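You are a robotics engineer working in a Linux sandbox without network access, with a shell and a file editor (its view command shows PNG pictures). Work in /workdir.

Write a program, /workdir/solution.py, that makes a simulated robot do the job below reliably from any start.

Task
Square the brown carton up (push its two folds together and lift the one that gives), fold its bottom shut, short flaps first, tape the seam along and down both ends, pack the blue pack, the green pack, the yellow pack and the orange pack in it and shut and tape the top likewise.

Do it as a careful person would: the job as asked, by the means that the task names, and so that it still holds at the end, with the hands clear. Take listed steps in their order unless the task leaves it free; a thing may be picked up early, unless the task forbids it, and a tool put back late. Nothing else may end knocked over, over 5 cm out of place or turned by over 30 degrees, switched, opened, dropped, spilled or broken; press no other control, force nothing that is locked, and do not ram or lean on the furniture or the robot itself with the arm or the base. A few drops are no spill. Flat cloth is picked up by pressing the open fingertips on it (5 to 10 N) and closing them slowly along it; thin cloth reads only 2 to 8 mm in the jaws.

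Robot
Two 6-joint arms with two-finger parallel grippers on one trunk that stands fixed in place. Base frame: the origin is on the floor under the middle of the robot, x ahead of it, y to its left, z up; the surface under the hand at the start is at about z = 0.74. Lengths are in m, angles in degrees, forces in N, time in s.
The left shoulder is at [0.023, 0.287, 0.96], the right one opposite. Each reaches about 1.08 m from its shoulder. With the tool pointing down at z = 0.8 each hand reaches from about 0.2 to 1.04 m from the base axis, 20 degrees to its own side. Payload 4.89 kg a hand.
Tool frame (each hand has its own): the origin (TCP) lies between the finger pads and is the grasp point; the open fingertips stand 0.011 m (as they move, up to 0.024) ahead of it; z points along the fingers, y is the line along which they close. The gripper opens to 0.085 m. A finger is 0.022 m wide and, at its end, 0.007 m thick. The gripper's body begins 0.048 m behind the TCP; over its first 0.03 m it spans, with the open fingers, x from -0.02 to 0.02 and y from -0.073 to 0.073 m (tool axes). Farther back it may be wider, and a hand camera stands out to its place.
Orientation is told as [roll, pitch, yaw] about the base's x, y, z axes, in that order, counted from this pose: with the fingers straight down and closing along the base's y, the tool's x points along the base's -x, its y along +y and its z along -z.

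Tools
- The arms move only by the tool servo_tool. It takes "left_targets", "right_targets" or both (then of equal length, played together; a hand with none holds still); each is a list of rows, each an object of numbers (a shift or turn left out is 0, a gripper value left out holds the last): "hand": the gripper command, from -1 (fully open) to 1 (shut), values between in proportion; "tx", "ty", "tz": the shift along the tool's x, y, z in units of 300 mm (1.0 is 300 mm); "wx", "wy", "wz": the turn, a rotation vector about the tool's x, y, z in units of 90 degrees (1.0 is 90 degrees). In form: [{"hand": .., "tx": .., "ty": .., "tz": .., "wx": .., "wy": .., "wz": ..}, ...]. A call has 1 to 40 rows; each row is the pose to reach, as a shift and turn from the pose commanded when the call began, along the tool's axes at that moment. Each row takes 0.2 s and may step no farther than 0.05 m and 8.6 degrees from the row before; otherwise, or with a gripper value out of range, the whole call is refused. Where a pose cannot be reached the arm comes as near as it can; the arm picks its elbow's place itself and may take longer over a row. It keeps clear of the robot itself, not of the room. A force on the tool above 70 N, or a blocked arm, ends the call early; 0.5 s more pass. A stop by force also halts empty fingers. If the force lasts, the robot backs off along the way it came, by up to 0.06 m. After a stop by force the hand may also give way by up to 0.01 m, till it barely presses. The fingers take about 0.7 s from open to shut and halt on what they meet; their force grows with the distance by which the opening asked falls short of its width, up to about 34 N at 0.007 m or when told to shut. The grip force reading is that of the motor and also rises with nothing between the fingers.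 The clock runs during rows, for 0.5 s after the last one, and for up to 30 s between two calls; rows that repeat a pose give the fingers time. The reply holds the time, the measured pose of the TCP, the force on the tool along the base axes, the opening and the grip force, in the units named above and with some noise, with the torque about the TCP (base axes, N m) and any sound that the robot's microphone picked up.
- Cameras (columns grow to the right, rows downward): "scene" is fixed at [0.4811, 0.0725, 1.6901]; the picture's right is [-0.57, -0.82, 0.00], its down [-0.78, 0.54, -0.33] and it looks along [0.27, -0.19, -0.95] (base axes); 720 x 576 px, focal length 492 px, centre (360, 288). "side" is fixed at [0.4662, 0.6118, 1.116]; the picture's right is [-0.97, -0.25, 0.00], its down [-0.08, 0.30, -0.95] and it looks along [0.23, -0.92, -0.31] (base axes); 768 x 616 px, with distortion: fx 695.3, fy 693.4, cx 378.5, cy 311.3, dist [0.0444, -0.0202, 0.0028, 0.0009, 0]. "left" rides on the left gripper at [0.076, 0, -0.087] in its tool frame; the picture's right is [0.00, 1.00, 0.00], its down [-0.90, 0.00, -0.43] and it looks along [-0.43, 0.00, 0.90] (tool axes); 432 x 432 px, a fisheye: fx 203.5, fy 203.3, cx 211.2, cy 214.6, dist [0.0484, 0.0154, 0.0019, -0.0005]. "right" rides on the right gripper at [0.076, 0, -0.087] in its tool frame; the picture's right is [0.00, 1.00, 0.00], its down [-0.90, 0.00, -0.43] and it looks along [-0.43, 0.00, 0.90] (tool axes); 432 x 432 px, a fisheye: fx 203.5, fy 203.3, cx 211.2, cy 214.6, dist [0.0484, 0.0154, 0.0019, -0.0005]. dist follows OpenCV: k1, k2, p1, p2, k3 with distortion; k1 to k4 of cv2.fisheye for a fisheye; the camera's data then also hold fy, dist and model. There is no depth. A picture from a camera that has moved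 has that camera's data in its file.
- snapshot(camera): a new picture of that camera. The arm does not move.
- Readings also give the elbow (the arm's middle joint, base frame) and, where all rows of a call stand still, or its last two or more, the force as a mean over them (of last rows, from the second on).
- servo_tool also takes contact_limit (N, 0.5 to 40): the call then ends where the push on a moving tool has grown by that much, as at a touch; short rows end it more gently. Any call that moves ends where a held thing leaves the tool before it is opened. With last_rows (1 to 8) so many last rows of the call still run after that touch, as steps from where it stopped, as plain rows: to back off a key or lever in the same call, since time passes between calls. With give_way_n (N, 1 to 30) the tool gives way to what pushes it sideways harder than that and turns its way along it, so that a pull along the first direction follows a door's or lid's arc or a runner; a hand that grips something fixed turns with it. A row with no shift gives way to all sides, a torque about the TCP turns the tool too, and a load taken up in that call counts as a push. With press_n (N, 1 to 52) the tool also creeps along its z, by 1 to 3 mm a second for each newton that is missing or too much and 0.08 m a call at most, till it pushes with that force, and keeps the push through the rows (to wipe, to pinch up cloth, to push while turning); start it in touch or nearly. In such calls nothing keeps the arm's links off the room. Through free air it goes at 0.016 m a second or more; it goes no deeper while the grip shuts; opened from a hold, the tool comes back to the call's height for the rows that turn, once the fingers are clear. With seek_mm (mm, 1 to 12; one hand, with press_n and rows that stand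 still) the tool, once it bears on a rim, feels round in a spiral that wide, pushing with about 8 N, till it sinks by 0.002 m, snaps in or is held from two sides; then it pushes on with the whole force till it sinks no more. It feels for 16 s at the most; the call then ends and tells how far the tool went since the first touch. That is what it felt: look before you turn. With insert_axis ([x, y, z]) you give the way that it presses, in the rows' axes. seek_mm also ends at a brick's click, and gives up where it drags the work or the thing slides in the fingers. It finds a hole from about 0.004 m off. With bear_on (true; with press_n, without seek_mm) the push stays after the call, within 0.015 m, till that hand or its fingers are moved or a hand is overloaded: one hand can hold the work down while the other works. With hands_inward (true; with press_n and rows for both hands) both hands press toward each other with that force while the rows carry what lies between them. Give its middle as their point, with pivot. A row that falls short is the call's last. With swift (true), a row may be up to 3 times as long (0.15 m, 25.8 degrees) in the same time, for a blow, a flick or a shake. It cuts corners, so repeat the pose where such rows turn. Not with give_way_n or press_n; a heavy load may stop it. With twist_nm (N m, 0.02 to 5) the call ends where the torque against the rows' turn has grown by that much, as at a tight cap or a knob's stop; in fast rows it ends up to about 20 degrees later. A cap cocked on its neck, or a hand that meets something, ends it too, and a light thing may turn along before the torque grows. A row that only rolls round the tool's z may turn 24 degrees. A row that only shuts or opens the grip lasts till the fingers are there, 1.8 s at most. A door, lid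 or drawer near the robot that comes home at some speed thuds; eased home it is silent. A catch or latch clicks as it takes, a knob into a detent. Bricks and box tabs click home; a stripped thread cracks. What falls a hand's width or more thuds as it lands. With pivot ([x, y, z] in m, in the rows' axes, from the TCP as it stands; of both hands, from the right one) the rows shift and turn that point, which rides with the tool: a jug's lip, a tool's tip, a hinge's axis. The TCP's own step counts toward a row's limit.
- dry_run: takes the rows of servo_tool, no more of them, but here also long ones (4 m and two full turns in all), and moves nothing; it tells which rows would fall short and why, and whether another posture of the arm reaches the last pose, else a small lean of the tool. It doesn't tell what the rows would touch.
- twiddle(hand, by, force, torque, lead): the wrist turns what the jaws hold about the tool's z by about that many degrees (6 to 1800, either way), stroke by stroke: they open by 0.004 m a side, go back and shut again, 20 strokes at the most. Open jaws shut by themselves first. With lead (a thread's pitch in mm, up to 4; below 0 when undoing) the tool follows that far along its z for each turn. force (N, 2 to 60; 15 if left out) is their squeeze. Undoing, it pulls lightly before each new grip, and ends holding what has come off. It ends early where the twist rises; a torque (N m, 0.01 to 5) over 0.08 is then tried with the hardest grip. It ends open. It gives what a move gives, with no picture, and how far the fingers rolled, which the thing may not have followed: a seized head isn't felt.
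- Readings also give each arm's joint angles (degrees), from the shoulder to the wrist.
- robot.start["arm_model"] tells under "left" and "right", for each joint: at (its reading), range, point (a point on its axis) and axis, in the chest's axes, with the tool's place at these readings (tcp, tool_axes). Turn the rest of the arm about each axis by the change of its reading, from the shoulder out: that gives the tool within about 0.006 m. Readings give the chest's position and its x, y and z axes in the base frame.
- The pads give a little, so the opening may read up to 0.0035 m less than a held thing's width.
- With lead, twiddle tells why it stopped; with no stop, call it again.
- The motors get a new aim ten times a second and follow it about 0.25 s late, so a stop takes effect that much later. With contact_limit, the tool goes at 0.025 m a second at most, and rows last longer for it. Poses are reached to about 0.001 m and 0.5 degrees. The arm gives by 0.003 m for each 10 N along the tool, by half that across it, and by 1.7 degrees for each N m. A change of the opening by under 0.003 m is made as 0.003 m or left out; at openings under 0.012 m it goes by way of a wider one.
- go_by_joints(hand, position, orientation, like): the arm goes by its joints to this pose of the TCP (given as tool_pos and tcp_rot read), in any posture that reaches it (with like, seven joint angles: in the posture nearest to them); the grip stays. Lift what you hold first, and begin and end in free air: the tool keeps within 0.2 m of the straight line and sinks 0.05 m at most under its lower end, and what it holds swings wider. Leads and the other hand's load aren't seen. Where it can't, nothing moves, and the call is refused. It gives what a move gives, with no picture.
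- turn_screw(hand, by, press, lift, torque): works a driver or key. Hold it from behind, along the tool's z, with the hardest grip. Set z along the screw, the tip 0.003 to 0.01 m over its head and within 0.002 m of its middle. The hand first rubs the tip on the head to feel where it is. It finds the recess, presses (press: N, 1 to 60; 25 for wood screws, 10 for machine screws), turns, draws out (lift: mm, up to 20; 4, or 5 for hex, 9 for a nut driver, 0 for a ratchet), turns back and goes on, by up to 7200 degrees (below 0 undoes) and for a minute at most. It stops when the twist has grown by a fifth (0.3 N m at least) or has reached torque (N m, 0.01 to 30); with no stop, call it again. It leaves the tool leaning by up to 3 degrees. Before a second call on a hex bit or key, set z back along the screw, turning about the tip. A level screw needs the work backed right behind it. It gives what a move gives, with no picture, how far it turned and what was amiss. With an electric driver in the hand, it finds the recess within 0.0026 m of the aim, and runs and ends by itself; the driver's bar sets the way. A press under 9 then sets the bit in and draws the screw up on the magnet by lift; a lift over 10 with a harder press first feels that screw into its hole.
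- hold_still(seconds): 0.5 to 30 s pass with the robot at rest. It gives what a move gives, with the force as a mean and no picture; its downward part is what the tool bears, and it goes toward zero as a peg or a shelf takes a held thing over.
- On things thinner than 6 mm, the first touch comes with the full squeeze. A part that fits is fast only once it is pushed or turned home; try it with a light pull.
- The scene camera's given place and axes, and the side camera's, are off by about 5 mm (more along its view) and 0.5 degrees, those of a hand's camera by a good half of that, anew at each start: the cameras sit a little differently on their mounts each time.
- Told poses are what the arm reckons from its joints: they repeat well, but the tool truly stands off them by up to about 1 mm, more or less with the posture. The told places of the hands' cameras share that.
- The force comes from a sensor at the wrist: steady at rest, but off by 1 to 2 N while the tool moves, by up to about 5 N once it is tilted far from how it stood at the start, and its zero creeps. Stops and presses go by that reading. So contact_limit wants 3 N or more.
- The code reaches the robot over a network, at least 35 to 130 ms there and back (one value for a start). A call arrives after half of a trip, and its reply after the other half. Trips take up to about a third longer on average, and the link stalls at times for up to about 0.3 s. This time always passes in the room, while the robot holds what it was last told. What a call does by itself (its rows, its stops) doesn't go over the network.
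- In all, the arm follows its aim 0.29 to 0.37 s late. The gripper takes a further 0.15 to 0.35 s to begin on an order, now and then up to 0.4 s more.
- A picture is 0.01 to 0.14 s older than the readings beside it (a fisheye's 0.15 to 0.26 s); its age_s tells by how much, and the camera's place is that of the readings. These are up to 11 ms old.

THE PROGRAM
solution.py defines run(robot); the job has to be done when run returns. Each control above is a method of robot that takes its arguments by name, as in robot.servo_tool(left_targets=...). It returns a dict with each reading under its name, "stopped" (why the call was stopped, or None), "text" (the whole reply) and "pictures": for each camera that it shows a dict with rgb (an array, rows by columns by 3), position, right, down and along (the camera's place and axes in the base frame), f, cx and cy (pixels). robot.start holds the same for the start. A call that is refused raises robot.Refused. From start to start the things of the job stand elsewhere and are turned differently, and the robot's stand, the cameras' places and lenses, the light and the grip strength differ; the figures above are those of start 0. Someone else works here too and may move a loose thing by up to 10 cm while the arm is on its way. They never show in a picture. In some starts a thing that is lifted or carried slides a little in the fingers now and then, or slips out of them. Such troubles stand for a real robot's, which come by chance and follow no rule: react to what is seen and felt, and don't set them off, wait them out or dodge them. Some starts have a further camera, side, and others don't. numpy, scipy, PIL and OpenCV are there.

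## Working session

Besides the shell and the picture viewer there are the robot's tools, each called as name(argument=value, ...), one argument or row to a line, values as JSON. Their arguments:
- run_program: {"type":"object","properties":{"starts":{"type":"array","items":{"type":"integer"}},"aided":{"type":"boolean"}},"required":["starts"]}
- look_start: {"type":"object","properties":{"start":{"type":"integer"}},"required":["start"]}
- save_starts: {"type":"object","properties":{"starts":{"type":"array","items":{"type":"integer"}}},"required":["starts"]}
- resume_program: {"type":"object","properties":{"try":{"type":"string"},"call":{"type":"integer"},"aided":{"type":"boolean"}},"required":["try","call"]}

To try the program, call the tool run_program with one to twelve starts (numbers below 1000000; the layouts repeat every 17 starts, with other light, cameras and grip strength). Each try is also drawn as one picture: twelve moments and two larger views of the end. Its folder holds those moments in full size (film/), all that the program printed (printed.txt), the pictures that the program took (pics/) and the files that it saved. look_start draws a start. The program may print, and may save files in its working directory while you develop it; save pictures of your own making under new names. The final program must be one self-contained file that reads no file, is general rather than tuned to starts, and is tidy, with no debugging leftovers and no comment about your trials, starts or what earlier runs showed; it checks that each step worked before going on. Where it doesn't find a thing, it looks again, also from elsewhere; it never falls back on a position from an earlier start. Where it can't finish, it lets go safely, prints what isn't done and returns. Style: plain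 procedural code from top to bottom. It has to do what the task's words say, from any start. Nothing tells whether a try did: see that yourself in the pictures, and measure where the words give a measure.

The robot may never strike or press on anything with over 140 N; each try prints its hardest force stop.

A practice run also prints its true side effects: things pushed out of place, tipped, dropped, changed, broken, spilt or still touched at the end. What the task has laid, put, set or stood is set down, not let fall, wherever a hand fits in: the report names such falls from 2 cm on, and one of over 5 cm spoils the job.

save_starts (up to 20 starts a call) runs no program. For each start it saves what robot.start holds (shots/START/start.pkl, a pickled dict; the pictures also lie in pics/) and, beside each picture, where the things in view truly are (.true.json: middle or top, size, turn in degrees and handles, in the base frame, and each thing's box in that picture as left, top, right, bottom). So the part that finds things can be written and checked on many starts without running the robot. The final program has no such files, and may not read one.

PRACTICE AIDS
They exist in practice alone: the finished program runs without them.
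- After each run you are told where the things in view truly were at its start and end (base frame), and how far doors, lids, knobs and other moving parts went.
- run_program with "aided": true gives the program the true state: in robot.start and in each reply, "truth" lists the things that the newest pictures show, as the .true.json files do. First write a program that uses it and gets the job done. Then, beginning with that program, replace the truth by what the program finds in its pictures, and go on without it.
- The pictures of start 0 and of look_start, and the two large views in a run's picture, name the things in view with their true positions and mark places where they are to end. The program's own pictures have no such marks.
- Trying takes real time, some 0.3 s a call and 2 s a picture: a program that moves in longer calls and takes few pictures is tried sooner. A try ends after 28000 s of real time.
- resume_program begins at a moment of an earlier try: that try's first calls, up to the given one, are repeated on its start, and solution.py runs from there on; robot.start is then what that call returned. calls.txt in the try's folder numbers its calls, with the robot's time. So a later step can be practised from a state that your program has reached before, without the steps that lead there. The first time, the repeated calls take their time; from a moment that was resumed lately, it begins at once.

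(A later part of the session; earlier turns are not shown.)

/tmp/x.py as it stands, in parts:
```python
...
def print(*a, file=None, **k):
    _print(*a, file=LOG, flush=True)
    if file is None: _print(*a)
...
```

run_program(
  starts=[223,224,225,226,227,228,229,230,231,232,233,234],
)

```text
start 223: the program ran to its end; ended at 902 s after 437 calls; force stops 0; side effects: none; picture: runs/116_start223/film.png
truly, at the start (base frame, m): brown carton middle [0.828, -0.089, 0.742], turned -109.0 degrees; blue pack middle [0.656, 0.085, 0.757], turned -68.0 degrees; brown carton inside top [0.789, -0.075, 0.818], turned -109.0 degrees; green pack middle [0.884, 0.115, 0.755], turned -31.0 degrees; yellow pack middle [0.748, 0.169, 0.753], turned 111.0 degrees; orange pack middle [0.655, 0.175, 0.754], turned 11.0 degrees; brown carton right bottom flap middle [0.691, -0.231, 0.744], turned to -0.0 degrees (shut 90.0, open 0.0); brown carton back bottom flap middle [0.697, -0.201, 0.751], turned to 0.0 degrees (shut 90.0, open 0.0); brown carton right wall middle [0.768, -0.259, 0.744], turned to 2.0 degrees (shut 90.0, open 0.0); brown carton back wall middle [0.778, -0.23, 0.751], turned to 178.0 degrees (shut 90.0, open 0.0); parcel tape roll middle [1.001, 0.15, 0.764], turned 0.0 degrees; brown carton left bottom flap middle [0.761, -0.033, 0.748], turned to 0.0 degrees (shut 90.0, open 0.0); brown carton front bottom flap middle [0.747, -0.06, 0.742], turned to 0.0 degrees (shut 90.0, open 0.0); red tape gun middle [0.778, -0.44, 0.769], turned 32.0 degrees
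truly, at the end (base frame, m): brown carton middle [0.764, -0.088, 0.79], turned -46.0 degrees; blue pack middle [0.677, -0.109, 0.764], turned 135.0 degrees; brown carton inside top [0.709, -0.141, 0.748], turned -46.0 degrees; green pack middle [0.746, -0.181, 0.762], turned -45.0 degrees; yellow pack middle [0.746, -0.181, 0.79], turned 135.0 degrees; orange pack middle [0.674, -0.106, 0.795], turned -45.0 degrees
truly, parts that move: brown carton right bottom flap turns from 90 (shut) to 0 (open) degrees: -0 at the start, -0 to 93.4 on the way, 89.7 at the end; brown carton back bottom flap turns from 90 (shut) to 0 (open) degrees: 0 at the start, 0 to 90.4 on the way, 90 at the end; brown carton right wall turns from 90 (shut) to 0 (open) degrees: 2 at the start, 2 to 135 on the way, 88.2 at the end; brown carton back wall turns from 90 (shut) to 0 (open) degrees: 178 at the start, 45 to 178 on the way, 91.8 at the end; brown carton left bottom flap turns from 90 (shut) to 0 (open) degrees: 0 at the start, 0 to 93 on the way, 89.7 at the end; brown carton front bottom flap turns from 90 (shut) to 0 (open) degrees: 0 at the start, 0 to 90.3 on the way, 90 at the end; brown carton right top flap turns from 90 (shut) to 0 (open) degrees: -0 at the start, -0 to 92 on the way, 89.9 at the end; brown carton back top flap turns from 90 (shut) to 0 (open) degrees: 0 at the start, -0.9 to 90.3 on the way, 90 at the end
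The carton is packed, shut and taped.

start 224: the program ran to its end; ended at 919 s after 430 calls; force stops 0; side effects: none; picture: runs/116_start224/film.png
truly, at the start (base frame, m): brown carton middle [0.714, -0.076, 0.742], turned -88.0 degrees; blue pack middle [0.682, 0.174, 0.757], turned -83.0 degrees; brown carton inside top [0.672, -0.077, 0.818], turned -88.0 degrees; green pack middle [0.806, 0.1, 0.755], turned 136.0 degrees; yellow pack middle [0.885, 0.236, 0.753], turned -180.0 degrees; orange pack middle [0.774, 0.201, 0.754], turned 86.0 degrees; brown carton back bottom flap middle [0.633, -0.229, 0.751], turned to 0.0 degrees (shut 90.0, open 0.0); brown carton right bottom flap middle [0.638, -0.259, 0.744], turned to -0.0 degrees (shut 90.0, open 0.0); brown carton front bottom flap middle [0.628, -0.079, 0.742], turned to 0.0 degrees (shut 90.0, open 0.0); brown carton back wall middle [0.72, -0.226, 0.751], turned to 178.0 degrees (shut 90.0, open 0.0); brown carton left bottom flap middle [0.631, -0.049, 0.748], turned to 0.0 degrees (shut 90.0, open 0.0); brown carton left wall middle [0.713, -0.046, 0.748], turned to 2.0 degrees (shut 90.0, open 0.0); brown carton back top flap middle [0.806, -0.222, 0.751], turned to 0.0 degrees (shut 90.0, open 0.0); brown carton front top flap middle [0.801, -0.073, 0.742], turned to 0.0 degrees (shut 90.0, open 0.0); brown carton left top flap middle [0.796, -0.043, 0.748], turned to 0.0 degrees (shut 90.0, open 0.0)
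truly, at the end (base frame, m): brown carton middle [0.769, -0.045, 0.79], turned -46.0 degrees; blue pack middle [0.68, -0.069, 0.764], turned 135.0 degrees; brown carton inside top [0.713, -0.099, 0.748], turned -46.0 degrees; green pack middle [0.751, -0.14, 0.762], turned 135.0 degrees; yellow pack middle [0.751, -0.14, 0.79], turned 135.0 degrees; orange pack middle [0.679, -0.068, 0.795], turned -45.0 degrees
truly, parts that move: brown carton back bottom flap turns from 90 (shut) to 0 (open) degrees: 0 at the start, 0 to 90.4 on the way, 90 at the end; brown carton right bottom flap turns from 90 (shut) to 0 (open) degrees: -0 at the start, -0 to 93.9 on the way, 89.7 at the end; brown carton front bottom flap turns from 90 (shut) to 0 (open) degrees: 0 at the start, 0 to 90.3 on the way, 90 at the end; brown carton back wall turns from 90 (shut) to 0 (open) degrees: 178 at the start, 45 to 178 on the way, 92.4 at the end; brown carton left bottom flap turns from 90 (shut) to 0 (open) degrees: 0 at the start, 0 to 93.3 on the way, 89.7 at the end; brown carton left wall turns from 90 (shut) to 0 (open) degrees: 2 at the start, 2 to 135 on the way, 87.6 at the end; brown carton back top flap turns from 90 (shut) to 0 (open) degrees: 0 at the start, -0.7 to 90.3 on the way, 90.1 at the end; brown carton front top flap turns from 90 (shut) to 0 (open) degrees: 0 at the start, 0 to 90.4 on the way, 90.2 at the end
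The carton is packed, shut and taped.

start 225: the program ran to its end; ended at 1155 s after 542 calls; force stops 0; side effects: none; picture: runs/116_start225/film.png
truly, at the start (base frame, m): brown carton middle [0.854, -0.108, 0.742], turned -84.0 degrees; blue pack middle [0.705, 0.086, 0.757], turned -6.0 degrees; brown carton inside top [0.812, -0.112, 0.818], turned -84.0 degrees; green pack middle [0.814, 0.116, 0.755], turned -61.0 degrees; yellow pack middle [0.924, 0.195, 0.753], turned -68.0 degrees; orange pack middle [0.722, 0.224, 0.754], turned -47.0 degrees; brown carton back bottom flap middle [0.783, -0.266, 0.751], turned to 0.0 degrees (shut 90.0, open 0.0); brown carton back wall middle [0.869, -0.257, 0.751], turned to 178.0 degrees (shut 90.0, open 0.0); red tape gun middle [0.903, -0.473, 0.769], turned 7.0 degrees; brown carton front bottom flap middle [0.768, -0.117, 0.742], turned to 0.0 degrees (shut 90.0, open 0.0); brown carton back top flap middle [0.955, -0.249, 0.751], turned to 0.0 degrees (shut 90.0, open 0.0); brown carton left bottom flap middle [0.769, -0.087, 0.748], turned to 0.0 degrees (shut 90.0, open 0.0); brown carton left wall middle [0.851, -0.078, 0.748], turned to 2.0 degrees (shut 90.0, open 0.0)
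truly, at the end (base frame, m): brown carton middle [0.821, -0.08, 0.79], turned -46.0 degrees; blue pack middle [0.733, -0.102, 0.764], turned 135.0 degrees; brown carton inside top [0.766, -0.133, 0.748], turned -46.0 degrees; green pack middle [0.803, -0.172, 0.762], turned -45.0 degrees; yellow pack middle [0.804, -0.171, 0.79], turned -45.0 degrees; orange pack middle [0.734, -0.102, 0.795], turned 136.0 degrees
truly, parts that move: brown carton back bottom flap turns from 90 (shut) to 0 (open) degrees: 0 at the start, 0 to 90.4 on the way, 90 at the end; brown carton back wall turns from 90 (shut) to 0 (open) degrees: 178 at the start, 45 to 178 on the way, 91.9 at the end; brown carton front bottom flap turns from 90 (shut) to 0 (open) degrees: 0 at the start, 0 to 90.3 on the way, 90 at the end; brown carton back top flap turns from 90 (shut) to 0 (open) degrees: 0 at the start, -0.5 to 90.3 on the way, 90.1 at the end; brown carton left bottom flap turns from 90 (shut) to 0 (open) degrees: 0 at the start, 0 to 93.4 on the way, 89.7 at the end; brown carton left wall turns from 90 (shut) to 0 (open) degrees: 2 at the start, 2 to 135 on the way, 88.1 at the end; brown carton front top flap turns from 90 (shut) to 0 (open) degrees: 0 at the start, 0 to 90.4 on the way, 90.2 at the end; brown carton left top flap turns from 90 (shut) to 0 (open) degrees: 0 at the start, 0 to 91.7 on the way, 89.9 at the end
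Trying to pack the blue pack: the fingers have come down on the blue pack.
The carton is packed, shut and taped.

start 226: the program ran to its end; ended at 1045 s after 478 calls; force stops 0; side effects: none; picture: runs/116_start226/film.png
truly, at the start (base frame, m): brown carton middle [0.726, -0.178, 0.742], turned -70.0 degrees; blue pack middle [0.934, 0.125, 0.757], turned -163.0 degrees; brown carton inside top [0.686, -0.192, 0.818], turned -70.0 degrees; green pack middle [0.799, 0.041, 0.755], turned -58.0 degrees; yellow pack middle [0.83, 0.149, 0.753], turned 53.0 degrees; orange pack middle [0.681, 0.13, 0.754], turned -102.0 degrees; brown carton back bottom flap middle [0.697, -0.348, 0.751], turned to 0.0 degrees (shut 90.0, open 0.0); brown carton right bottom flap middle [0.711, -0.375, 0.744], turned to -0.0 degrees (shut 90.0, open 0.0); brown carton front bottom flap middle [0.645, -0.208, 0.742], turned to 0.0 degrees (shut 90.0, open 0.0); brown carton left bottom flap middle [0.638, -0.178, 0.748], turned to 0.0 degrees (shut 90.0, open 0.0); brown carton back wall middle [0.778, -0.318, 0.751], turned to 178.0 degrees (shut 90.0, open 0.0); brown carton right wall middle [0.788, -0.347, 0.744], turned to 2.0 degrees (shut 90.0, open 0.0); brown carton left wall middle [0.715, -0.149, 0.748], turned to 2.0 degrees (shut 90.0, open 0.0); brown carton left top flap middle [0.793, -0.121, 0.748], turned to 0.0 degrees (shut 90.0, open 0.0); brown carton back top flap middle [0.859, -0.288, 0.751], turned to 0.0 degrees (shut 90.0, open 0.0)
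truly, at the end (base frame, m): brown carton middle [0.77, -0.059, 0.79], turned -45.0 degrees; blue pack middle [0.684, -0.079, 0.764], turned -44.0 degrees; brown carton inside top [0.715, -0.113, 0.748], turned -45.0 degrees; green pack middle [0.753, -0.149, 0.762], turned -45.0 degrees; yellow pack middle [0.753, -0.148, 0.79], turned -45.0 degrees; orange pack middle [0.681, -0.077, 0.795], turned 135.0 degrees
truly, parts that move: brown carton back bottom flap turns from 90 (shut) to 0 (open) degrees: 0 at the start, 0 to 90.4 on the way, 90 at the end; brown carton right bottom flap turns from 90 (shut) to 0 (open) degrees: -0 at the start, -0 to 93.7 on the way, 89.7 at the end; brown carton front bottom flap turns from 90 (shut) to 0 (open) degrees: 0 at the start, 0 to 90.3 on the way, 90 at the end; brown carton left bottom flap turns from 90 (shut) to 0 (open) degrees: 0 at the start, 0 to 93.5 on the way, 89.7 at the end; brown carton back wall turns from 90 (shut) to 0 (open) degrees: 178 at the start, 45 to 178 on the way, 91.8 at the end; brown carton right wall turns from 90 (shut) to 0 (open) degrees: 2 at the start, 2 to 135 on the way, 88.2 at the end; brown carton left wall turns from 90 (shut) to 0 (open) degrees: 2 at the start, 2 to 135 on the way, 88.2 at the end; brown carton left top flap turns from 90 (shut) to 0 (open) degrees: 0 at the start, 0 to 92 on the way, 89.9 at the end
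Trying to square the carton up: the carton has not bent past square.
Trying to pack the green pack: the green pack is not between the fingers.
The carton is packed, shut and taped.

start 227: the program ran to its end; ended at 902 s after 426 calls; force stops 0; side effects: none; picture: runs/116_start227/film.png
truly, at the start (base frame, m): brown carton middle [0.837, -0.238, 0.742], turned -132.0 degrees; blue pack middle [0.857, -0.03, 0.757], turned 163.0 degrees; brown carton inside top [0.806, -0.21, 0.818], turned -132.0 degrees; green pack middle [0.805, 0.066, 0.755], turned 44.0 degrees; yellow pack middle [0.918, 0.086, 0.753], turned 163.0 degrees; orange pack middle [0.661, 0.107, 0.754], turned 87.0 degrees; brown carton right bottom flap middle [0.655, -0.315, 0.744], turned to -0.0 degrees (shut 90.0, open 0.0); brown carton back bottom flap middle [0.672, -0.291, 0.751], turned to 0.0 degrees (shut 90.0, open 0.0); brown carton back wall middle [0.736, -0.349, 0.751], turned to 178.0 degrees (shut 90.0, open 0.0); brown carton back top flap middle [0.799, -0.407, 0.751], turned to 0.0 degrees (shut 90.0, open 0.0); brown carton front bottom flap middle [0.773, -0.18, 0.742], turned to 0.0 degrees (shut 90.0, open 0.0); brown carton left bottom flap middle [0.796, -0.16, 0.748], turned to 0.0 degrees (shut 90.0, open 0.0); brown carton left wall middle [0.857, -0.216, 0.748], turned to 2.0 degrees (shut 90.0, open 0.0); brown carton front top flap middle [0.901, -0.296, 0.742], turned to 0.0 degrees (shut 90.0, open 0.0); brown carton left top flap middle [0.918, -0.272, 0.748], turned to 0.0 degrees (shut 90.0, open 0.0); red tape gun middle [0.865, -0.608, 0.769], turned 10.0 degrees
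truly, at the end (base frame, m): brown carton middle [0.774, -0.089, 0.79], turned -46.0 degrees; blue pack middle [0.691, -0.101, 0.764], turned -52.0 degrees; brown carton inside top [0.718, -0.142, 0.748], turned -46.0 degrees; green pack middle [0.75, -0.175, 0.762], turned 128.0 degrees; yellow pack middle [0.751, -0.178, 0.79], turned 128.0 degrees; orange pack middle [0.689, -0.098, 0.795], turned 128.0 degrees
truly, parts that move: brown carton right bottom flap turns from 90 (shut) to 0 (open) degrees: -0 at the start, -0 to 94.5 on the way, 89.7 at the end; brown carton back bottom flap turns from 90 (shut) to 0 (open) degrees: 0 at the start, 0 to 90.4 on the way, 90 at the end; brown carton back wall turns from 90 (shut) to 0 (open) degrees: 178 at the start, 45 to 178 on the way, 91.5 at the end; brown carton back top flap turns from 90 (shut) to 0 (open) degrees: 0 at the start, -1.1 to 90.3 on the way, 90 at the end; brown carton front bottom flap turns from 90 (shut) to 0 (open) degrees: 0 at the start, 0 to 90.3 on the way, 90 at the end; brown carton left bottom flap turns from 90 (shut) to 0 (open) degrees: 0 at the start, 0 to 93.5 on the way, 89.7 at the end; brown carton left wall turns from 90 (shut) to 0 (open) degrees: 2 at the start, 2 to 135 on the way, 88.5 at the end; brown carton front top flap turns from 90 (shut) to 0 (open) degrees: 0 at the start, -1.7 to 90.4 on the way, 90.2 at the end
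The carton is packed, shut and taped.

start 228: the program ran to its end; ended at 1313 s after 578 calls; force stops 0; side effects: none; picture: runs/116_start228/film.png
truly, at the start (base frame, m): blue pack middle [0.805, 0.122, 0.757], turned 61.0 degrees; brown carton inside top [0.836, -0.193, 0.818], turned -74.0 degrees; green pack middle [0.864, 0.014, 0.755], turned 45.0 degrees; yellow pack middle [0.916, 0.112, 0.753], turned -76.0 degrees; orange pack middle [1.002, 0.0, 0.754], turned -66.0 degrees; brown carton back bottom flap middle [0.834, -0.349, 0.751], turned to 0.0 degrees (shut 90.0, open 0.0); brown carton right bottom flap middle [0.846, -0.377, 0.744], turned to -0.0 degrees (shut 90.0, open 0.0); brown carton front bottom flap middle [0.793, -0.205, 0.742], turned to 0.0 degrees (shut 90.0, open 0.0); brown carton left bottom flap middle [0.789, -0.175, 0.748], turned to 0.0 degrees (shut 90.0, open 0.0); brown carton back wall middle [0.917, -0.326, 0.751], turned to 178.0 degrees (shut 90.0, open 0.0); brown carton right wall middle [0.926, -0.355, 0.744], turned to 2.0 degrees (shut 90.0, open 0.0); brown carton left wall middle [0.868, -0.153, 0.748], turned to 2.0 degrees (shut 90.0, open 0.0); red tape gun middle [0.93, -0.534, 0.769], turned 4.0 degrees; brown carton back top flap middle [1.0, -0.302, 0.751], turned to 0.0 degrees (shut 90.0, open 0.0); brown carton right top flap middle [1.005, -0.332, 0.744], turned to -0.0 degrees (shut 90.0, open 0.0); brown carton front top flap middle [0.959, -0.158, 0.742], turned to 0.0 degrees (shut 90.0, open 0.0)
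truly, at the end (base frame, m): brown carton middle [0.867, -0.125, 0.79], turned -47.0 degrees; blue pack middle [0.775, -0.144, 0.764], turned 132.0 degrees; brown carton inside top [0.811, -0.178, 0.748], turned -47.0 degrees; green pack middle [0.846, -0.216, 0.762], turned 133.0 degrees; yellow pack middle [0.848, -0.216, 0.79], turned -48.0 degrees; orange pack middle [0.775, -0.145, 0.795], turned 134.0 degrees
truly, parts that move: brown carton back bottom flap turns from 90 (shut) to 0 (open) degrees: 0 at the start, 0 to 90.4 on the way, 90 at the end; brown carton right bottom flap turns from 90 (shut) to 0 (open) degrees: -0 at the start, -0 to 93.9 on the way, 89.7 at the end; brown carton front bottom flap turns from 90 (shut) to 0 (open) degrees: 0 at the start, 0 to 90.3 on the way, 90 at the end; brown carton left bottom flap turns from 90 (shut) to 0 (open) degrees: 0 at the start, 0 to 93.5 on the way, 89.7 at the end; brown carton back wall turns from 90 (shut) to 0 (open) degrees: 178 at the start, 45 to 178 on the way, 91.2 at the end; brown carton right wall turns from 90 (shut) to 0 (open) degrees: 2 at the start, 2 to 135 on the way, 88.8 at the end; brown carton left wall turns from 90 (shut) to 0 (open) degrees: 2 at the start, 2 to 135 on the way, 88.8 at the end; brown carton back top flap turns from 90 (shut) to 0 (open) degrees: 0 at the start, -0.2 to 90.3 on the way, 90.1 at the end
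Trying to pack the blue pack: the blue pack has slipped out of the fingers.
Trying to pack the blue pack: the blue pack has slipped out of the fingers.
Trying to put the tape gun back: the tape gun has slipped out of the fingers.
The carton is packed, shut and taped.

start 229: the program ran to its end; ended at 1015 s after 488 calls; force stops 0; side effects: none; picture: runs/116_start229/film.png
truly, at the start (base frame, m): brown carton middle [0.712, -0.146, 0.742], turned -68.0 degrees; blue pack middle [0.622, 0.172, 0.757], turned -162.0 degrees; brown carton inside top [0.673, -0.161, 0.818], turned -68.0 degrees; green pack middle [0.869, 0.078, 0.755], turned -129.0 degrees; yellow pack middle [0.765, 0.087, 0.753], turned -147.0 degrees; orange pack middle [0.78, 0.195, 0.754], turned -38.0 degrees; brown carton back bottom flap middle [0.688, -0.317, 0.751], turned to 0.0 degrees (shut 90.0, open 0.0); brown carton right bottom flap middle [0.703, -0.343, 0.744], turned to -0.0 degrees (shut 90.0, open 0.0); brown carton back wall middle [0.768, -0.284, 0.751], turned to 178.0 degrees (shut 90.0, open 0.0); brown carton right wall middle [0.78, -0.312, 0.744], turned to 2.0 degrees (shut 90.0, open 0.0); brown carton front bottom flap middle [0.632, -0.178, 0.742], turned to 0.0 degrees (shut 90.0, open 0.0); red tape gun middle [0.78, -0.48, 0.769], turned 23.0 degrees; brown carton left bottom flap middle [0.624, -0.149, 0.748], turned to 0.0 degrees (shut 90.0, open 0.0); brown carton left wall middle [0.7, -0.118, 0.748], turned to 2.0 degrees (shut 90.0, open 0.0); brown carton left top flap middle [0.777, -0.087, 0.748], turned to 0.0 degrees (shut 90.0, open 0.0); brown carton back top flap middle [0.848, -0.252, 0.751], turned to 0.0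 degrees (shut 90.0, open 0.0)
truly, at the end (base frame, m): brown carton middle [0.765, -0.043, 0.79], turned -45.0 degrees; blue pack middle [0.677, -0.061, 0.764], turned -44.0 degrees; brown carton inside top [0.71, -0.097, 0.748], turned -45.0 degrees; green pack middle [0.75, -0.132, 0.762], turned 136.0 degrees; yellow pack middle [0.751, -0.134, 0.79], turned -45.0 degrees; orange pack middle [0.679, -0.061, 0.795], turned 135.0 degrees
truly, parts that move: brown carton back bottom flap turns from 90 (shut) to 0 (open) degrees: 0 at the start, 0 to 90.3 on the way, 90 at the end; brown carton right bottom flap turns from 90 (shut) to 0 (open) degrees: -0 at the start, -0 to 94.5 on the way, 89.7 at the end; brown carton back wall turns from 90 (shut) to 0 (open) degrees: 178 at the start, 45 to 178 on the way, 91.9 at the end; brown carton right wall turns from 90 (shut) to 0 (open) degrees: 2 at the start, 2 to 135 on the way, 88.1 at the end; brown carton front bottom flap turns from 90 (shut) to 0 (open) degrees: 0 at the start, 0 to 90.3 on the way, 90 at the end; brown carton left bottom flap turns from 90 (shut) to 0 (open) degrees: 0 at the start, 0 to 93.3 on the way, 89.7 at the end; brown carton left wall turns from 90 (shut) to 0 (open) degrees: 2 at the start, 2 to 135 on the way, 88.1 at the end; brown carton left top flap turns from 90 (shut) to 0 (open) degrees: 0 at the start, 0 to 91.9 on the way, 89.9 at the end
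Trying to pack the blue pack: the fingers have come down on the blue pack.
Trying to pack the orange pack: the orange pack has slipped out of the fingers.
Picking the tape gun up: the tape gun has slipped out of the fingers.
The carton is packed, shut and taped.

start 230: the program ran to its end; ended at 1246 s after 611 calls; force stops 1, the hardest at 80 N; side effects: none; picture: runs/116_start230/film.png
truly, at the start (base frame, m): brown carton middle [0.647, -0.168, 0.742], turned -80.0 degrees; blue pack middle [0.625, 0.077, 0.757], turned 120.0 degrees; brown carton inside top [0.605, -0.176, 0.818], turned -80.0 degrees; green pack middle [0.582, 0.184, 0.755], turned 174.0 degrees; yellow pack middle [0.744, 0.021, 0.753], turned 37.0 degrees; orange pack middle [0.813, 0.204, 0.754], turned 68.0 degrees; red tape gun middle [0.703, -0.503, 0.769], turned 27.0 degrees; brown carton right wall middle [0.678, -0.346, 0.744], turned to 2.0 degrees (shut 90.0, open 0.0); brown carton back wall middle [0.672, -0.316, 0.751], turned to 178.0 degrees (shut 90.0, open 0.0); brown carton back top flap middle [0.757, -0.301, 0.751], turned to 0.0 degrees (shut 90.0, open 0.0); brown carton right bottom flap middle [0.596, -0.36, 0.744], turned to -0.0 degrees (shut 90.0, open 0.0); brown carton back bottom flap middle [0.587, -0.331, 0.751], turned to 0.0 degrees (shut 90.0, open 0.0); parcel tape roll middle [0.951, 0.15, 0.764], turned 0.0 degrees; brown carton front top flap middle [0.732, -0.153, 0.742], turned to 0.0 degrees (shut 90.0, open 0.0); brown carton front bottom flap middle [0.561, -0.183, 0.742], turned to 0.0 degrees (shut 90.0, open 0.0); brown carton left wall middle [0.641, -0.139, 0.748], turned to 2.0 degrees (shut 90.0, open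 0.0)
truly, at the end (base frame, m): brown carton middle [0.766, -0.12, 0.79], turned -43.0 degrees; blue pack middle [0.683, -0.147, 0.764], turned -43.0 degrees; brown carton inside top [0.714, -0.175, 0.748], turned -43.0 degrees; green pack middle [0.753, -0.213, 0.762], turned 137.0 degrees; yellow pack middle [0.751, -0.21, 0.79], turned 137.0 degrees; orange pack middle [0.681, -0.143, 0.795], turned -43.0 degrees
truly, parts that move: brown carton right wall turns from 90 (shut) to 0 (open) degrees: 2 at the start, 2 to 135 on the way, 88.3 at the end; brown carton back wall turns from 90 (shut) to 0 (open) degrees: 178 at the start, 45 to 178 on the way, 91.7 at the end; brown carton back top flap turns from 90 (shut) to 0 (open) degrees: 0 at the start, -0.8 to 90.3 on the way, 90.1 at the end; brown carton right bottom flap turns from 90 (shut) to 0 (open) degrees: -0 at the start, -0 to 93.5 on the way, 89.7 at the end; brown carton back bottom flap turns from 90 (shut) to 0 (open) degrees: 0 at the start, 0 to 90.5 on the way, 90 at the end; brown carton front top flap turns from 90 (shut) to 0 (open) degrees: 0 at the start, 0 to 90.4 on the way, 90.3 at the end; brown carton front bottom flap turns from 90 (shut) to 0 (open) degrees: 0 at the start, 0 to 90.3 on the way, 90 at the end; brown carton left wall turns from 90 (shut) to 0 (open) degrees: 2 at the start, 2 to 135 on the way, 88.3 at the end
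Trying to pack the green pack: the green pack has slipped out of the fingers.
Picking the tape gun up: the tape gun has slipped out of the fingers.
Picking the tape gun up: the tape gun has slipped out of the fingers.
Trying to shut and tape its top: stopped in row 36 (right hand): the force on the tool passed its limit at 80 N (the readings are from after the stop); the commanded pose is now the measured one.
The carton is packed, shut and taped.

start 231: the program ran to its end; ended at 1112 s after 510 calls; force stops 0; side effects: none; picture: runs/116_start231/film.png
truly, at the start (base frame, m): blue pack middle [0.8, -0.103, 0.757], turned -9.0 degrees; brown carton inside top [0.788, -0.331, 0.818], turned -66.0 degrees; green pack middle [0.933, -0.106, 0.755], turned -156.0 degrees; yellow pack middle [0.885, 0.009, 0.753], turned 160.0 degrees; orange pack middle [0.776, -0.011, 0.754], turned 52.0 degrees; brown carton left bottom flap middle [0.739, -0.32, 0.748], turned to 0.0 degrees (shut 90.0, open 0.0); brown carton front bottom flap middle [0.748, -0.349, 0.742], turned to 0.0 degrees (shut 90.0, open 0.0); brown carton back bottom flap middle [0.808, -0.486, 0.751], turned to 0.0 degrees (shut 90.0, open 0.0); brown carton right bottom flap middle [0.824, -0.512, 0.744], turned to -0.0 degrees (shut 90.0, open 0.0); brown carton left wall middle [0.814, -0.286, 0.748], turned to 2.0 degrees (shut 90.0, open 0.0); brown carton back wall middle [0.887, -0.451, 0.751], turned to 178.0 degrees (shut 90.0, open 0.0)
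truly, at the end (base frame, m): brown carton middle [0.87, -0.255, 0.79], turned -46.0 degrees; blue pack middle [0.78, -0.273, 0.764], turned 135.0 degrees; brown carton inside top [0.815, -0.308, 0.748], turned -46.0 degrees; green pack middle [0.85, -0.345, 0.762], turned 135.0 degrees; yellow pack middle [0.848, -0.342, 0.79], turned 135.0 degrees; orange pack middle [0.78, -0.274, 0.795], turned -45.0 degrees
truly, parts that move: brown carton left bottom flap turns from 90 (shut) to 0 (open) degrees: 0 at the start, 0 to 93.9 on the way, 89.7 at the end; brown carton front bottom flap turns from 90 (shut) to 0 (open) degrees: 0 at the start, 0 to 90.3 on the way, 90 at the end; brown carton back bottom flap turns from 90 (shut) to 0 (open) degrees: 0 at the start, 0 to 90.5 on the way, 90 at the end; brown carton right bottom flap turns from 90 (shut) to 0 (open) degrees: -0 at the start, -0.1 to 96.2 on the way, 89.7 at the end; brown carton left wall turns from 90 (shut) to 0 (open) degrees: 2 at the start, 2 to 135 on the way, 88.5 at the end; brown carton back wall turns from 90 (shut) to 0 (open) degrees: 178 at the start, 45 to 178 on the way, 91.5 at the end; brown carton left top flap turns from 90 (shut) to 0 (open) degrees: 0 at the start, 0 to 92.6 on the way, 90 at the end; brown carton front top flap turns from 90 (shut) to 0 (open) degrees: 0 at the start, 0 to 90.4 on the way, 90.3 at the end
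Trying to put the tape gun back: the tape gun has slipped out of the fingers.
The carton is packed, shut and taped.

start 232: the program ran to its end; ended at 900 s after 428 calls; force stops 0; side effects: none; picture: runs/116_start232/film.png
truly, at the start (base frame, m): blue pack middle [0.629, -0.029, 0.757], turned -148.0 degrees; brown carton inside top [0.728, -0.202, 0.818], turned -101.0 degrees; green pack middle [0.636, 0.111, 0.755], turned -91.0 degrees; yellow pack middle [0.835, 0.087, 0.753], turned -82.0 degrees; orange pack middle [0.77, -0.042, 0.754], turned -166.0 degrees; brown carton back bottom flap middle [0.656, -0.341, 0.751], turned to 0.0 degrees (shut 90.0, open 0.0); brown carton right bottom flap middle [0.654, -0.372, 0.744], turned to -0.0 degrees (shut 90.0, open 0.0); brown carton back wall middle [0.741, -0.357, 0.751], turned to 178.0 degrees (shut 90.0, open 0.0); brown carton right wall middle [0.735, -0.387, 0.744], turned to 2.0 degrees (shut 90.0, open 0.0); brown carton front bottom flap middle [0.684, -0.194, 0.742], turned to 0.0 degrees (shut 90.0, open 0.0); brown carton left bottom flap middle [0.694, -0.165, 0.748], turned to 0.0 degrees (shut 90.0, open 0.0); brown carton right top flap middle [0.816, -0.403, 0.744], turned to -0.0 degrees (shut 90.0, open 0.0); brown carton back top flap middle [0.826, -0.374, 0.751], turned to 0.0 degrees (shut 90.0, open 0.0); brown carton left wall middle [0.775, -0.181, 0.748], turned to 2.0 degrees (shut 90.0, open 0.0); red tape gun middle [0.812, -0.602, 0.769], turned 8.0 degrees; brown carton front top flap middle [0.854, -0.226, 0.742], turned to 0.0 degrees (shut 90.0, open 0.0)
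truly, at the end (base frame, m): brown carton middle [0.763, -0.185, 0.79], turned -45.0 degrees; blue pack middle [0.673, -0.204, 0.764], turned -47.0 degrees; brown carton inside top [0.709, -0.239, 0.748], turned -45.0 degrees; green pack middle [0.748, -0.279, 0.762], turned 134.0 degrees; yellow pack middle [0.744, -0.276, 0.79], turned 134.0 degrees; orange pack middle [0.674, -0.202, 0.795], turned -46.0 degrees; brown carton back top flap middle [0.685, -0.269, 0.838], turned to 90.1 degrees (shut 90.0, open 0.0)
truly, parts that move: brown carton back bottom flap turns from 90 (shut) to 0 (open) degrees: 0 at the start, 0 to 90.4 on the way, 90 at the end; brown carton right bottom flap turns from 90 (shut) to 0 (open) degrees: -0 at the start, -0 to 93.7 on the way, 89.7 at the end; brown carton back wall turns from 90 (shut) to 0 (open) degrees: 178 at the start, 45 to 178 on the way, 91.9 at the end; brown carton right wall turns from 90 (shut) to 0 (open) degrees: 2 at the start, 2 to 135 on the way, 88.1 at the end; brown carton front bottom flap turns from 90 (shut) to 0 (open) degrees: 0 at the start, 0 to 90.3 on the way, 90 at the end; brown carton left bottom flap turns from 90 (shut) to 0 (open) degrees: 0 at the start, 0 to 93.4 on the way, 89.7 at the end; brown carton right top flap turns from 90 (shut) to 0 (open) degrees: -0 at the start, -0 to 92 on the way, 90 at the end; brown carton back top flap turns from 90 (shut) to 0 (open) degrees: 0 at the start, -0.6 to 90.3 on the way, 90.1 at the end
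The carton is packed, shut and taped.

start 233: the program ran to its end; ended at 915 s after 444 calls; force stops 0; side effects: none; picture: runs/116_start233/film.png
truly, at the start (base frame, m): brown carton middle [0.741, -0.242, 0.742], turned -88.0 degrees; blue pack middle [0.645, -0.05, 0.757], turned 126.0 degrees; brown carton inside top [0.699, -0.243, 0.818], turned -88.0 degrees; green pack middle [0.749, -0.062, 0.755], turned 92.0 degrees; yellow pack middle [0.87, -0.078, 0.753], turned -127.0 degrees; orange pack middle [0.8, 0.068, 0.754], turned -160.0 degrees; brown carton back bottom flap middle [0.66, -0.394, 0.751], turned to 0.0 degrees (shut 90.0, open 0.0); brown carton right bottom flap middle [0.664, -0.424, 0.744], turned to -0.0 degrees (shut 90.0, open 0.0); brown carton back wall middle [0.746, -0.391, 0.751], turned to 178.0 degrees (shut 90.0, open 0.0); brown carton front bottom flap middle [0.654, -0.245, 0.742], turned to 0.0 degrees (shut 90.0, open 0.0); brown carton left bottom flap middle [0.657, -0.214, 0.748], turned to 0.0 degrees (shut 90.0, open 0.0); brown carton back top flap middle [0.832, -0.389, 0.751], turned to 0.0 degrees (shut 90.0, open 0.0); brown carton left wall middle [0.74, -0.212, 0.748], turned to 2.0 degrees (shut 90.0, open 0.0); red tape gun middle [0.77, -0.635, 0.769], turned -7.0 degrees; brown carton left top flap middle [0.822, -0.209, 0.748], turned to 0.0 degrees (shut 90.0, open 0.0); brown carton front top flap middle [0.827, -0.239, 0.742], turned to 0.0 degrees (shut 90.0, open 0.0)
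truly, at the end (base frame, m): brown carton middle [0.764, -0.215, 0.79], turned -46.0 degrees; blue pack middle [0.679, -0.238, 0.764], turned -45.0 degrees; brown carton inside top [0.709, -0.269, 0.748], turned -46.0 degrees; green pack middle [0.745, -0.304, 0.762], turned 134.0 degrees; yellow pack middle [0.746, -0.305, 0.79], turned 136.0 degrees; orange pack middle [0.675, -0.233, 0.795], turned -45.0 degrees; brown carton back top flap middle [0.684, -0.299, 0.838], turned to 90.1 degrees (shut 90.0, open 0.0); brown carton back wall middle [0.657, -0.325, 0.79], turned to 91.7 degrees (shut 90.0, open 0.0)
truly, parts that move: brown carton back bottom flap turns from 90 (shut) to 0 (open) degrees: 0 at the start, 0 to 90.5 on the way, 90 at the end; brown carton right bottom flap turns from 90 (shut) to 0 (open) degrees: -0 at the start, -0 to 93.7 on the way, 89.7 at the end; brown carton back wall turns from 90 (shut) to 0 (open) degrees: 178 at the start, 45 to 178 on the way, 91.7 at the end; brown carton front bottom flap turns from 90 (shut) to 0 (open) degrees: 0 at the start, 0 to 90.3 on the way, 90 at the end; brown carton left bottom flap turns from 90 (shut) to 0 (open) degrees: 0 at the start, 0 to 93.4 on the way, 89.7 at the end; brown carton back top flap turns from 90 (shut) to 0 (open) degrees: 0 at the start, -0.9 to 90.3 on the way, 90.1 at the end; brown carton left wall turns from 90 (shut) to 0 (open) degrees: 2 at the start, 2 to 135 on the way, 88.3 at the end; brown carton left top flap turns from 90 (shut) to 0 (open) degrees: 0 at the start, 0 to 92.1 on the way, 89.9 at the end
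Trying to pack the orange pack: the fingers have come down on the orange pack.
The carton is packed, shut and taped.

start 234: the program ran to its end; ended at 943 s after 458 calls; force stops 0; side effects: none; picture: runs/116_start234/film.png
truly, at the start (base frame, m): brown carton middle [0.726, -0.105, 0.742], turned -90.0 degrees; blue pack middle [0.626, 0.149, 0.757], turned -49.0 degrees; brown carton inside top [0.684, -0.105, 0.818], turned -90.0 degrees; green pack middle [0.889, 0.072, 0.755], turned -158.0 degrees; yellow pack middle [0.805, 0.134, 0.753], turned 123.0 degrees; orange pack middle [0.726, 0.104, 0.754], turned 85.0 degrees; brown carton back bottom flap middle [0.64, -0.255, 0.751], turned to 0.0 degrees (shut 90.0, open 0.0); brown carton right bottom flap middle [0.644, -0.285, 0.744], turned to -0.0 degrees (shut 90.0, open 0.0); brown carton back wall middle [0.726, -0.255, 0.751], turned to 178.0 degrees (shut 90.0, open 0.0); brown carton front bottom flap middle [0.64, -0.105, 0.742], turned to 0.0 degrees (shut 90.0, open 0.0); brown carton left bottom flap middle [0.644, -0.075, 0.748], turned to 0.0 degrees (shut 90.0, open 0.0); brown carton left wall middle [0.726, -0.075, 0.748], turned to 2.0 degrees (shut 90.0, open 0.0); brown carton back top flap middle [0.812, -0.255, 0.751], turned to 0.0 degrees (shut 90.0, open 0.0); brown carton left top flap middle [0.808, -0.075, 0.748], turned to 0.0 degrees (shut 90.0, open 0.0); red tape gun middle [0.76, -0.486, 0.769], turned 10.0 degrees; brown carton front top flap middle [0.812, -0.105, 0.742], turned to 0.0 degrees (shut 90.0, open 0.0)
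truly, at the end (base frame, m): brown carton middle [0.764, -0.067, 0.79], turned -46.0 degrees; blue pack middle [0.678, -0.088, 0.764], turned 133.0 degrees; brown carton inside top [0.709, -0.12, 0.748], turned -46.0 degrees; green pack middle [0.747, -0.158, 0.762], turned 134.0 degrees; yellow pack middle [0.744, -0.158, 0.79], turned 134.0 degrees; orange pack middle [0.676, -0.086, 0.795], turned -47.0 degrees
truly, parts that move: brown carton back bottom flap turns from 90 (shut) to 0 (open) degrees: 0 at the start, 0 to 90.5 on the way, 90 at the end; brown carton right bottom flap turns from 90 (shut) to 0 (open) degrees: -0 at the start, -0 to 94.2 on the way, 89.7 at the end; brown carton back wall turns from 90 (shut) to 0 (open) degrees: 178 at the start, 45 to 178 on the way, 91.6 at the end; brown carton front bottom flap turns from 90 (shut) to 0 (open) degrees: 0 at the start, 0 to 90.3 on the way, 90 at the end; brown carton left bottom flap turns from 90 (shut) to 0 (open) degrees: 0 at the start, 0 to 93.5 on the way, 89.7 at the end; brown carton left wall turns from 90 (shut) to 0 (open) degrees: 2 at the start, 2 to 135 on the way, 88.4 at the end; brown carton back top flap turns from 90 (shut) to 0 (open) degrees: 0 at the start, -0.5 to 90.3 on the way, 90 at the end; brown carton left top flap turns from 90 (shut) to 0 (open) degrees: 0 at the start, 0 to 91.9 on the way, 89.9 at the end
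Trying to pack the yellow pack: the yellow pack has slipped out of the fingers.
The carton is packed, shut and taped.
```

```bash
cd /workdir; cat dev/ends2.py; python3 dev/ends2.py 116; python3 -c "
import cv2
im=cv2.imread('/tmp/a.png'); print(im.shape); h=im.shape[0]//2
cv2.imwrite('/tmp/a1.png',im[:h]); cv2.imwrite('/tmp/a2.png',im[h:])"
```

```text
"""ends2.py RUNPREFIX : the four tape-check pictures of each start (final builds), one row a start -> /tmp/a.png"""
import sys,glob,cv2,numpy as np
rows=[]
for d in sorted(sum((glob.glob('/workdir/runs/%s*'%a) for a in sys.argv[1:]),[])):
    P=[f for f in glob.glob(d+'/pics/*.png') if not f.split('/')[-1].startswith('000')]
    P.sort(key=lambda f:int(f.split('/')[-1].split('_')[0]))
    L=[i for i,f in enumerate(P) if 'left' in f and i>20 and all('right' in g for g in P[i-18:i])]
    if not L: continue
    F=[P[i+k] for i in (L[0],L[-1]) for k in (-1,0)]
    ims=[cv2.imread(f)[70:330,70:370] for f in F]
    r=np.hstack(ims).copy(); cv2.putText(r,d.split('/')[-1],(4,16),0,.55,(0,255,0),2); rows.append(r); print(d,[f.split('/')[-1] for f in F])
cv2.imwrite('/tmp/a.png',np.vstack(rows))
/workdir/runs/116_start223 ['214_right.png', '217_left.png', '483_right.png', '487_left.png']
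/workdir/runs/116_start224 ['211_right.png', '215_left.png', '479_right.png', '482_left.png']
/workdir/runs/116_start225 ['230_right.png', '233_left.png', '594_right.png', '598_left.png']
/workdir/runs/116_start226 ['232_right.png', '236_left.png', '529_right.png', '532_left.png']
/workdir/runs/116_start227 ['210_right.png', '213_left.png', '474_right.png', '477_left.png']
/workdir/runs/116_start228 ['220_right.png', '223_left.png', '633_right.png', '636_left.png']
/workdir/runs/116_start229 ['215_right.png', '218_left.png', '537_right.png', '540_left.png']
/workdir/runs/116_start230 ['247_right.png', '251_left.png', '667_right.png', '670_left.png']
/workdir/runs/116_start231 ['253_right.png', '257_left.png', '563_right.png', '566_left.png']
/workdir/runs/116_start232 ['212_right.png', '215_left.png', '475_right.png', '478_left.png']
/workdir/runs/116_start233 ['208_right.png', '211_left.png', '492_right.png', '496_left.png']
/workdir/runs/116_start234 ['219_right.png', '222_left.png', '505_right.png', '508_left.png']
(3120, 1200, 3)
```

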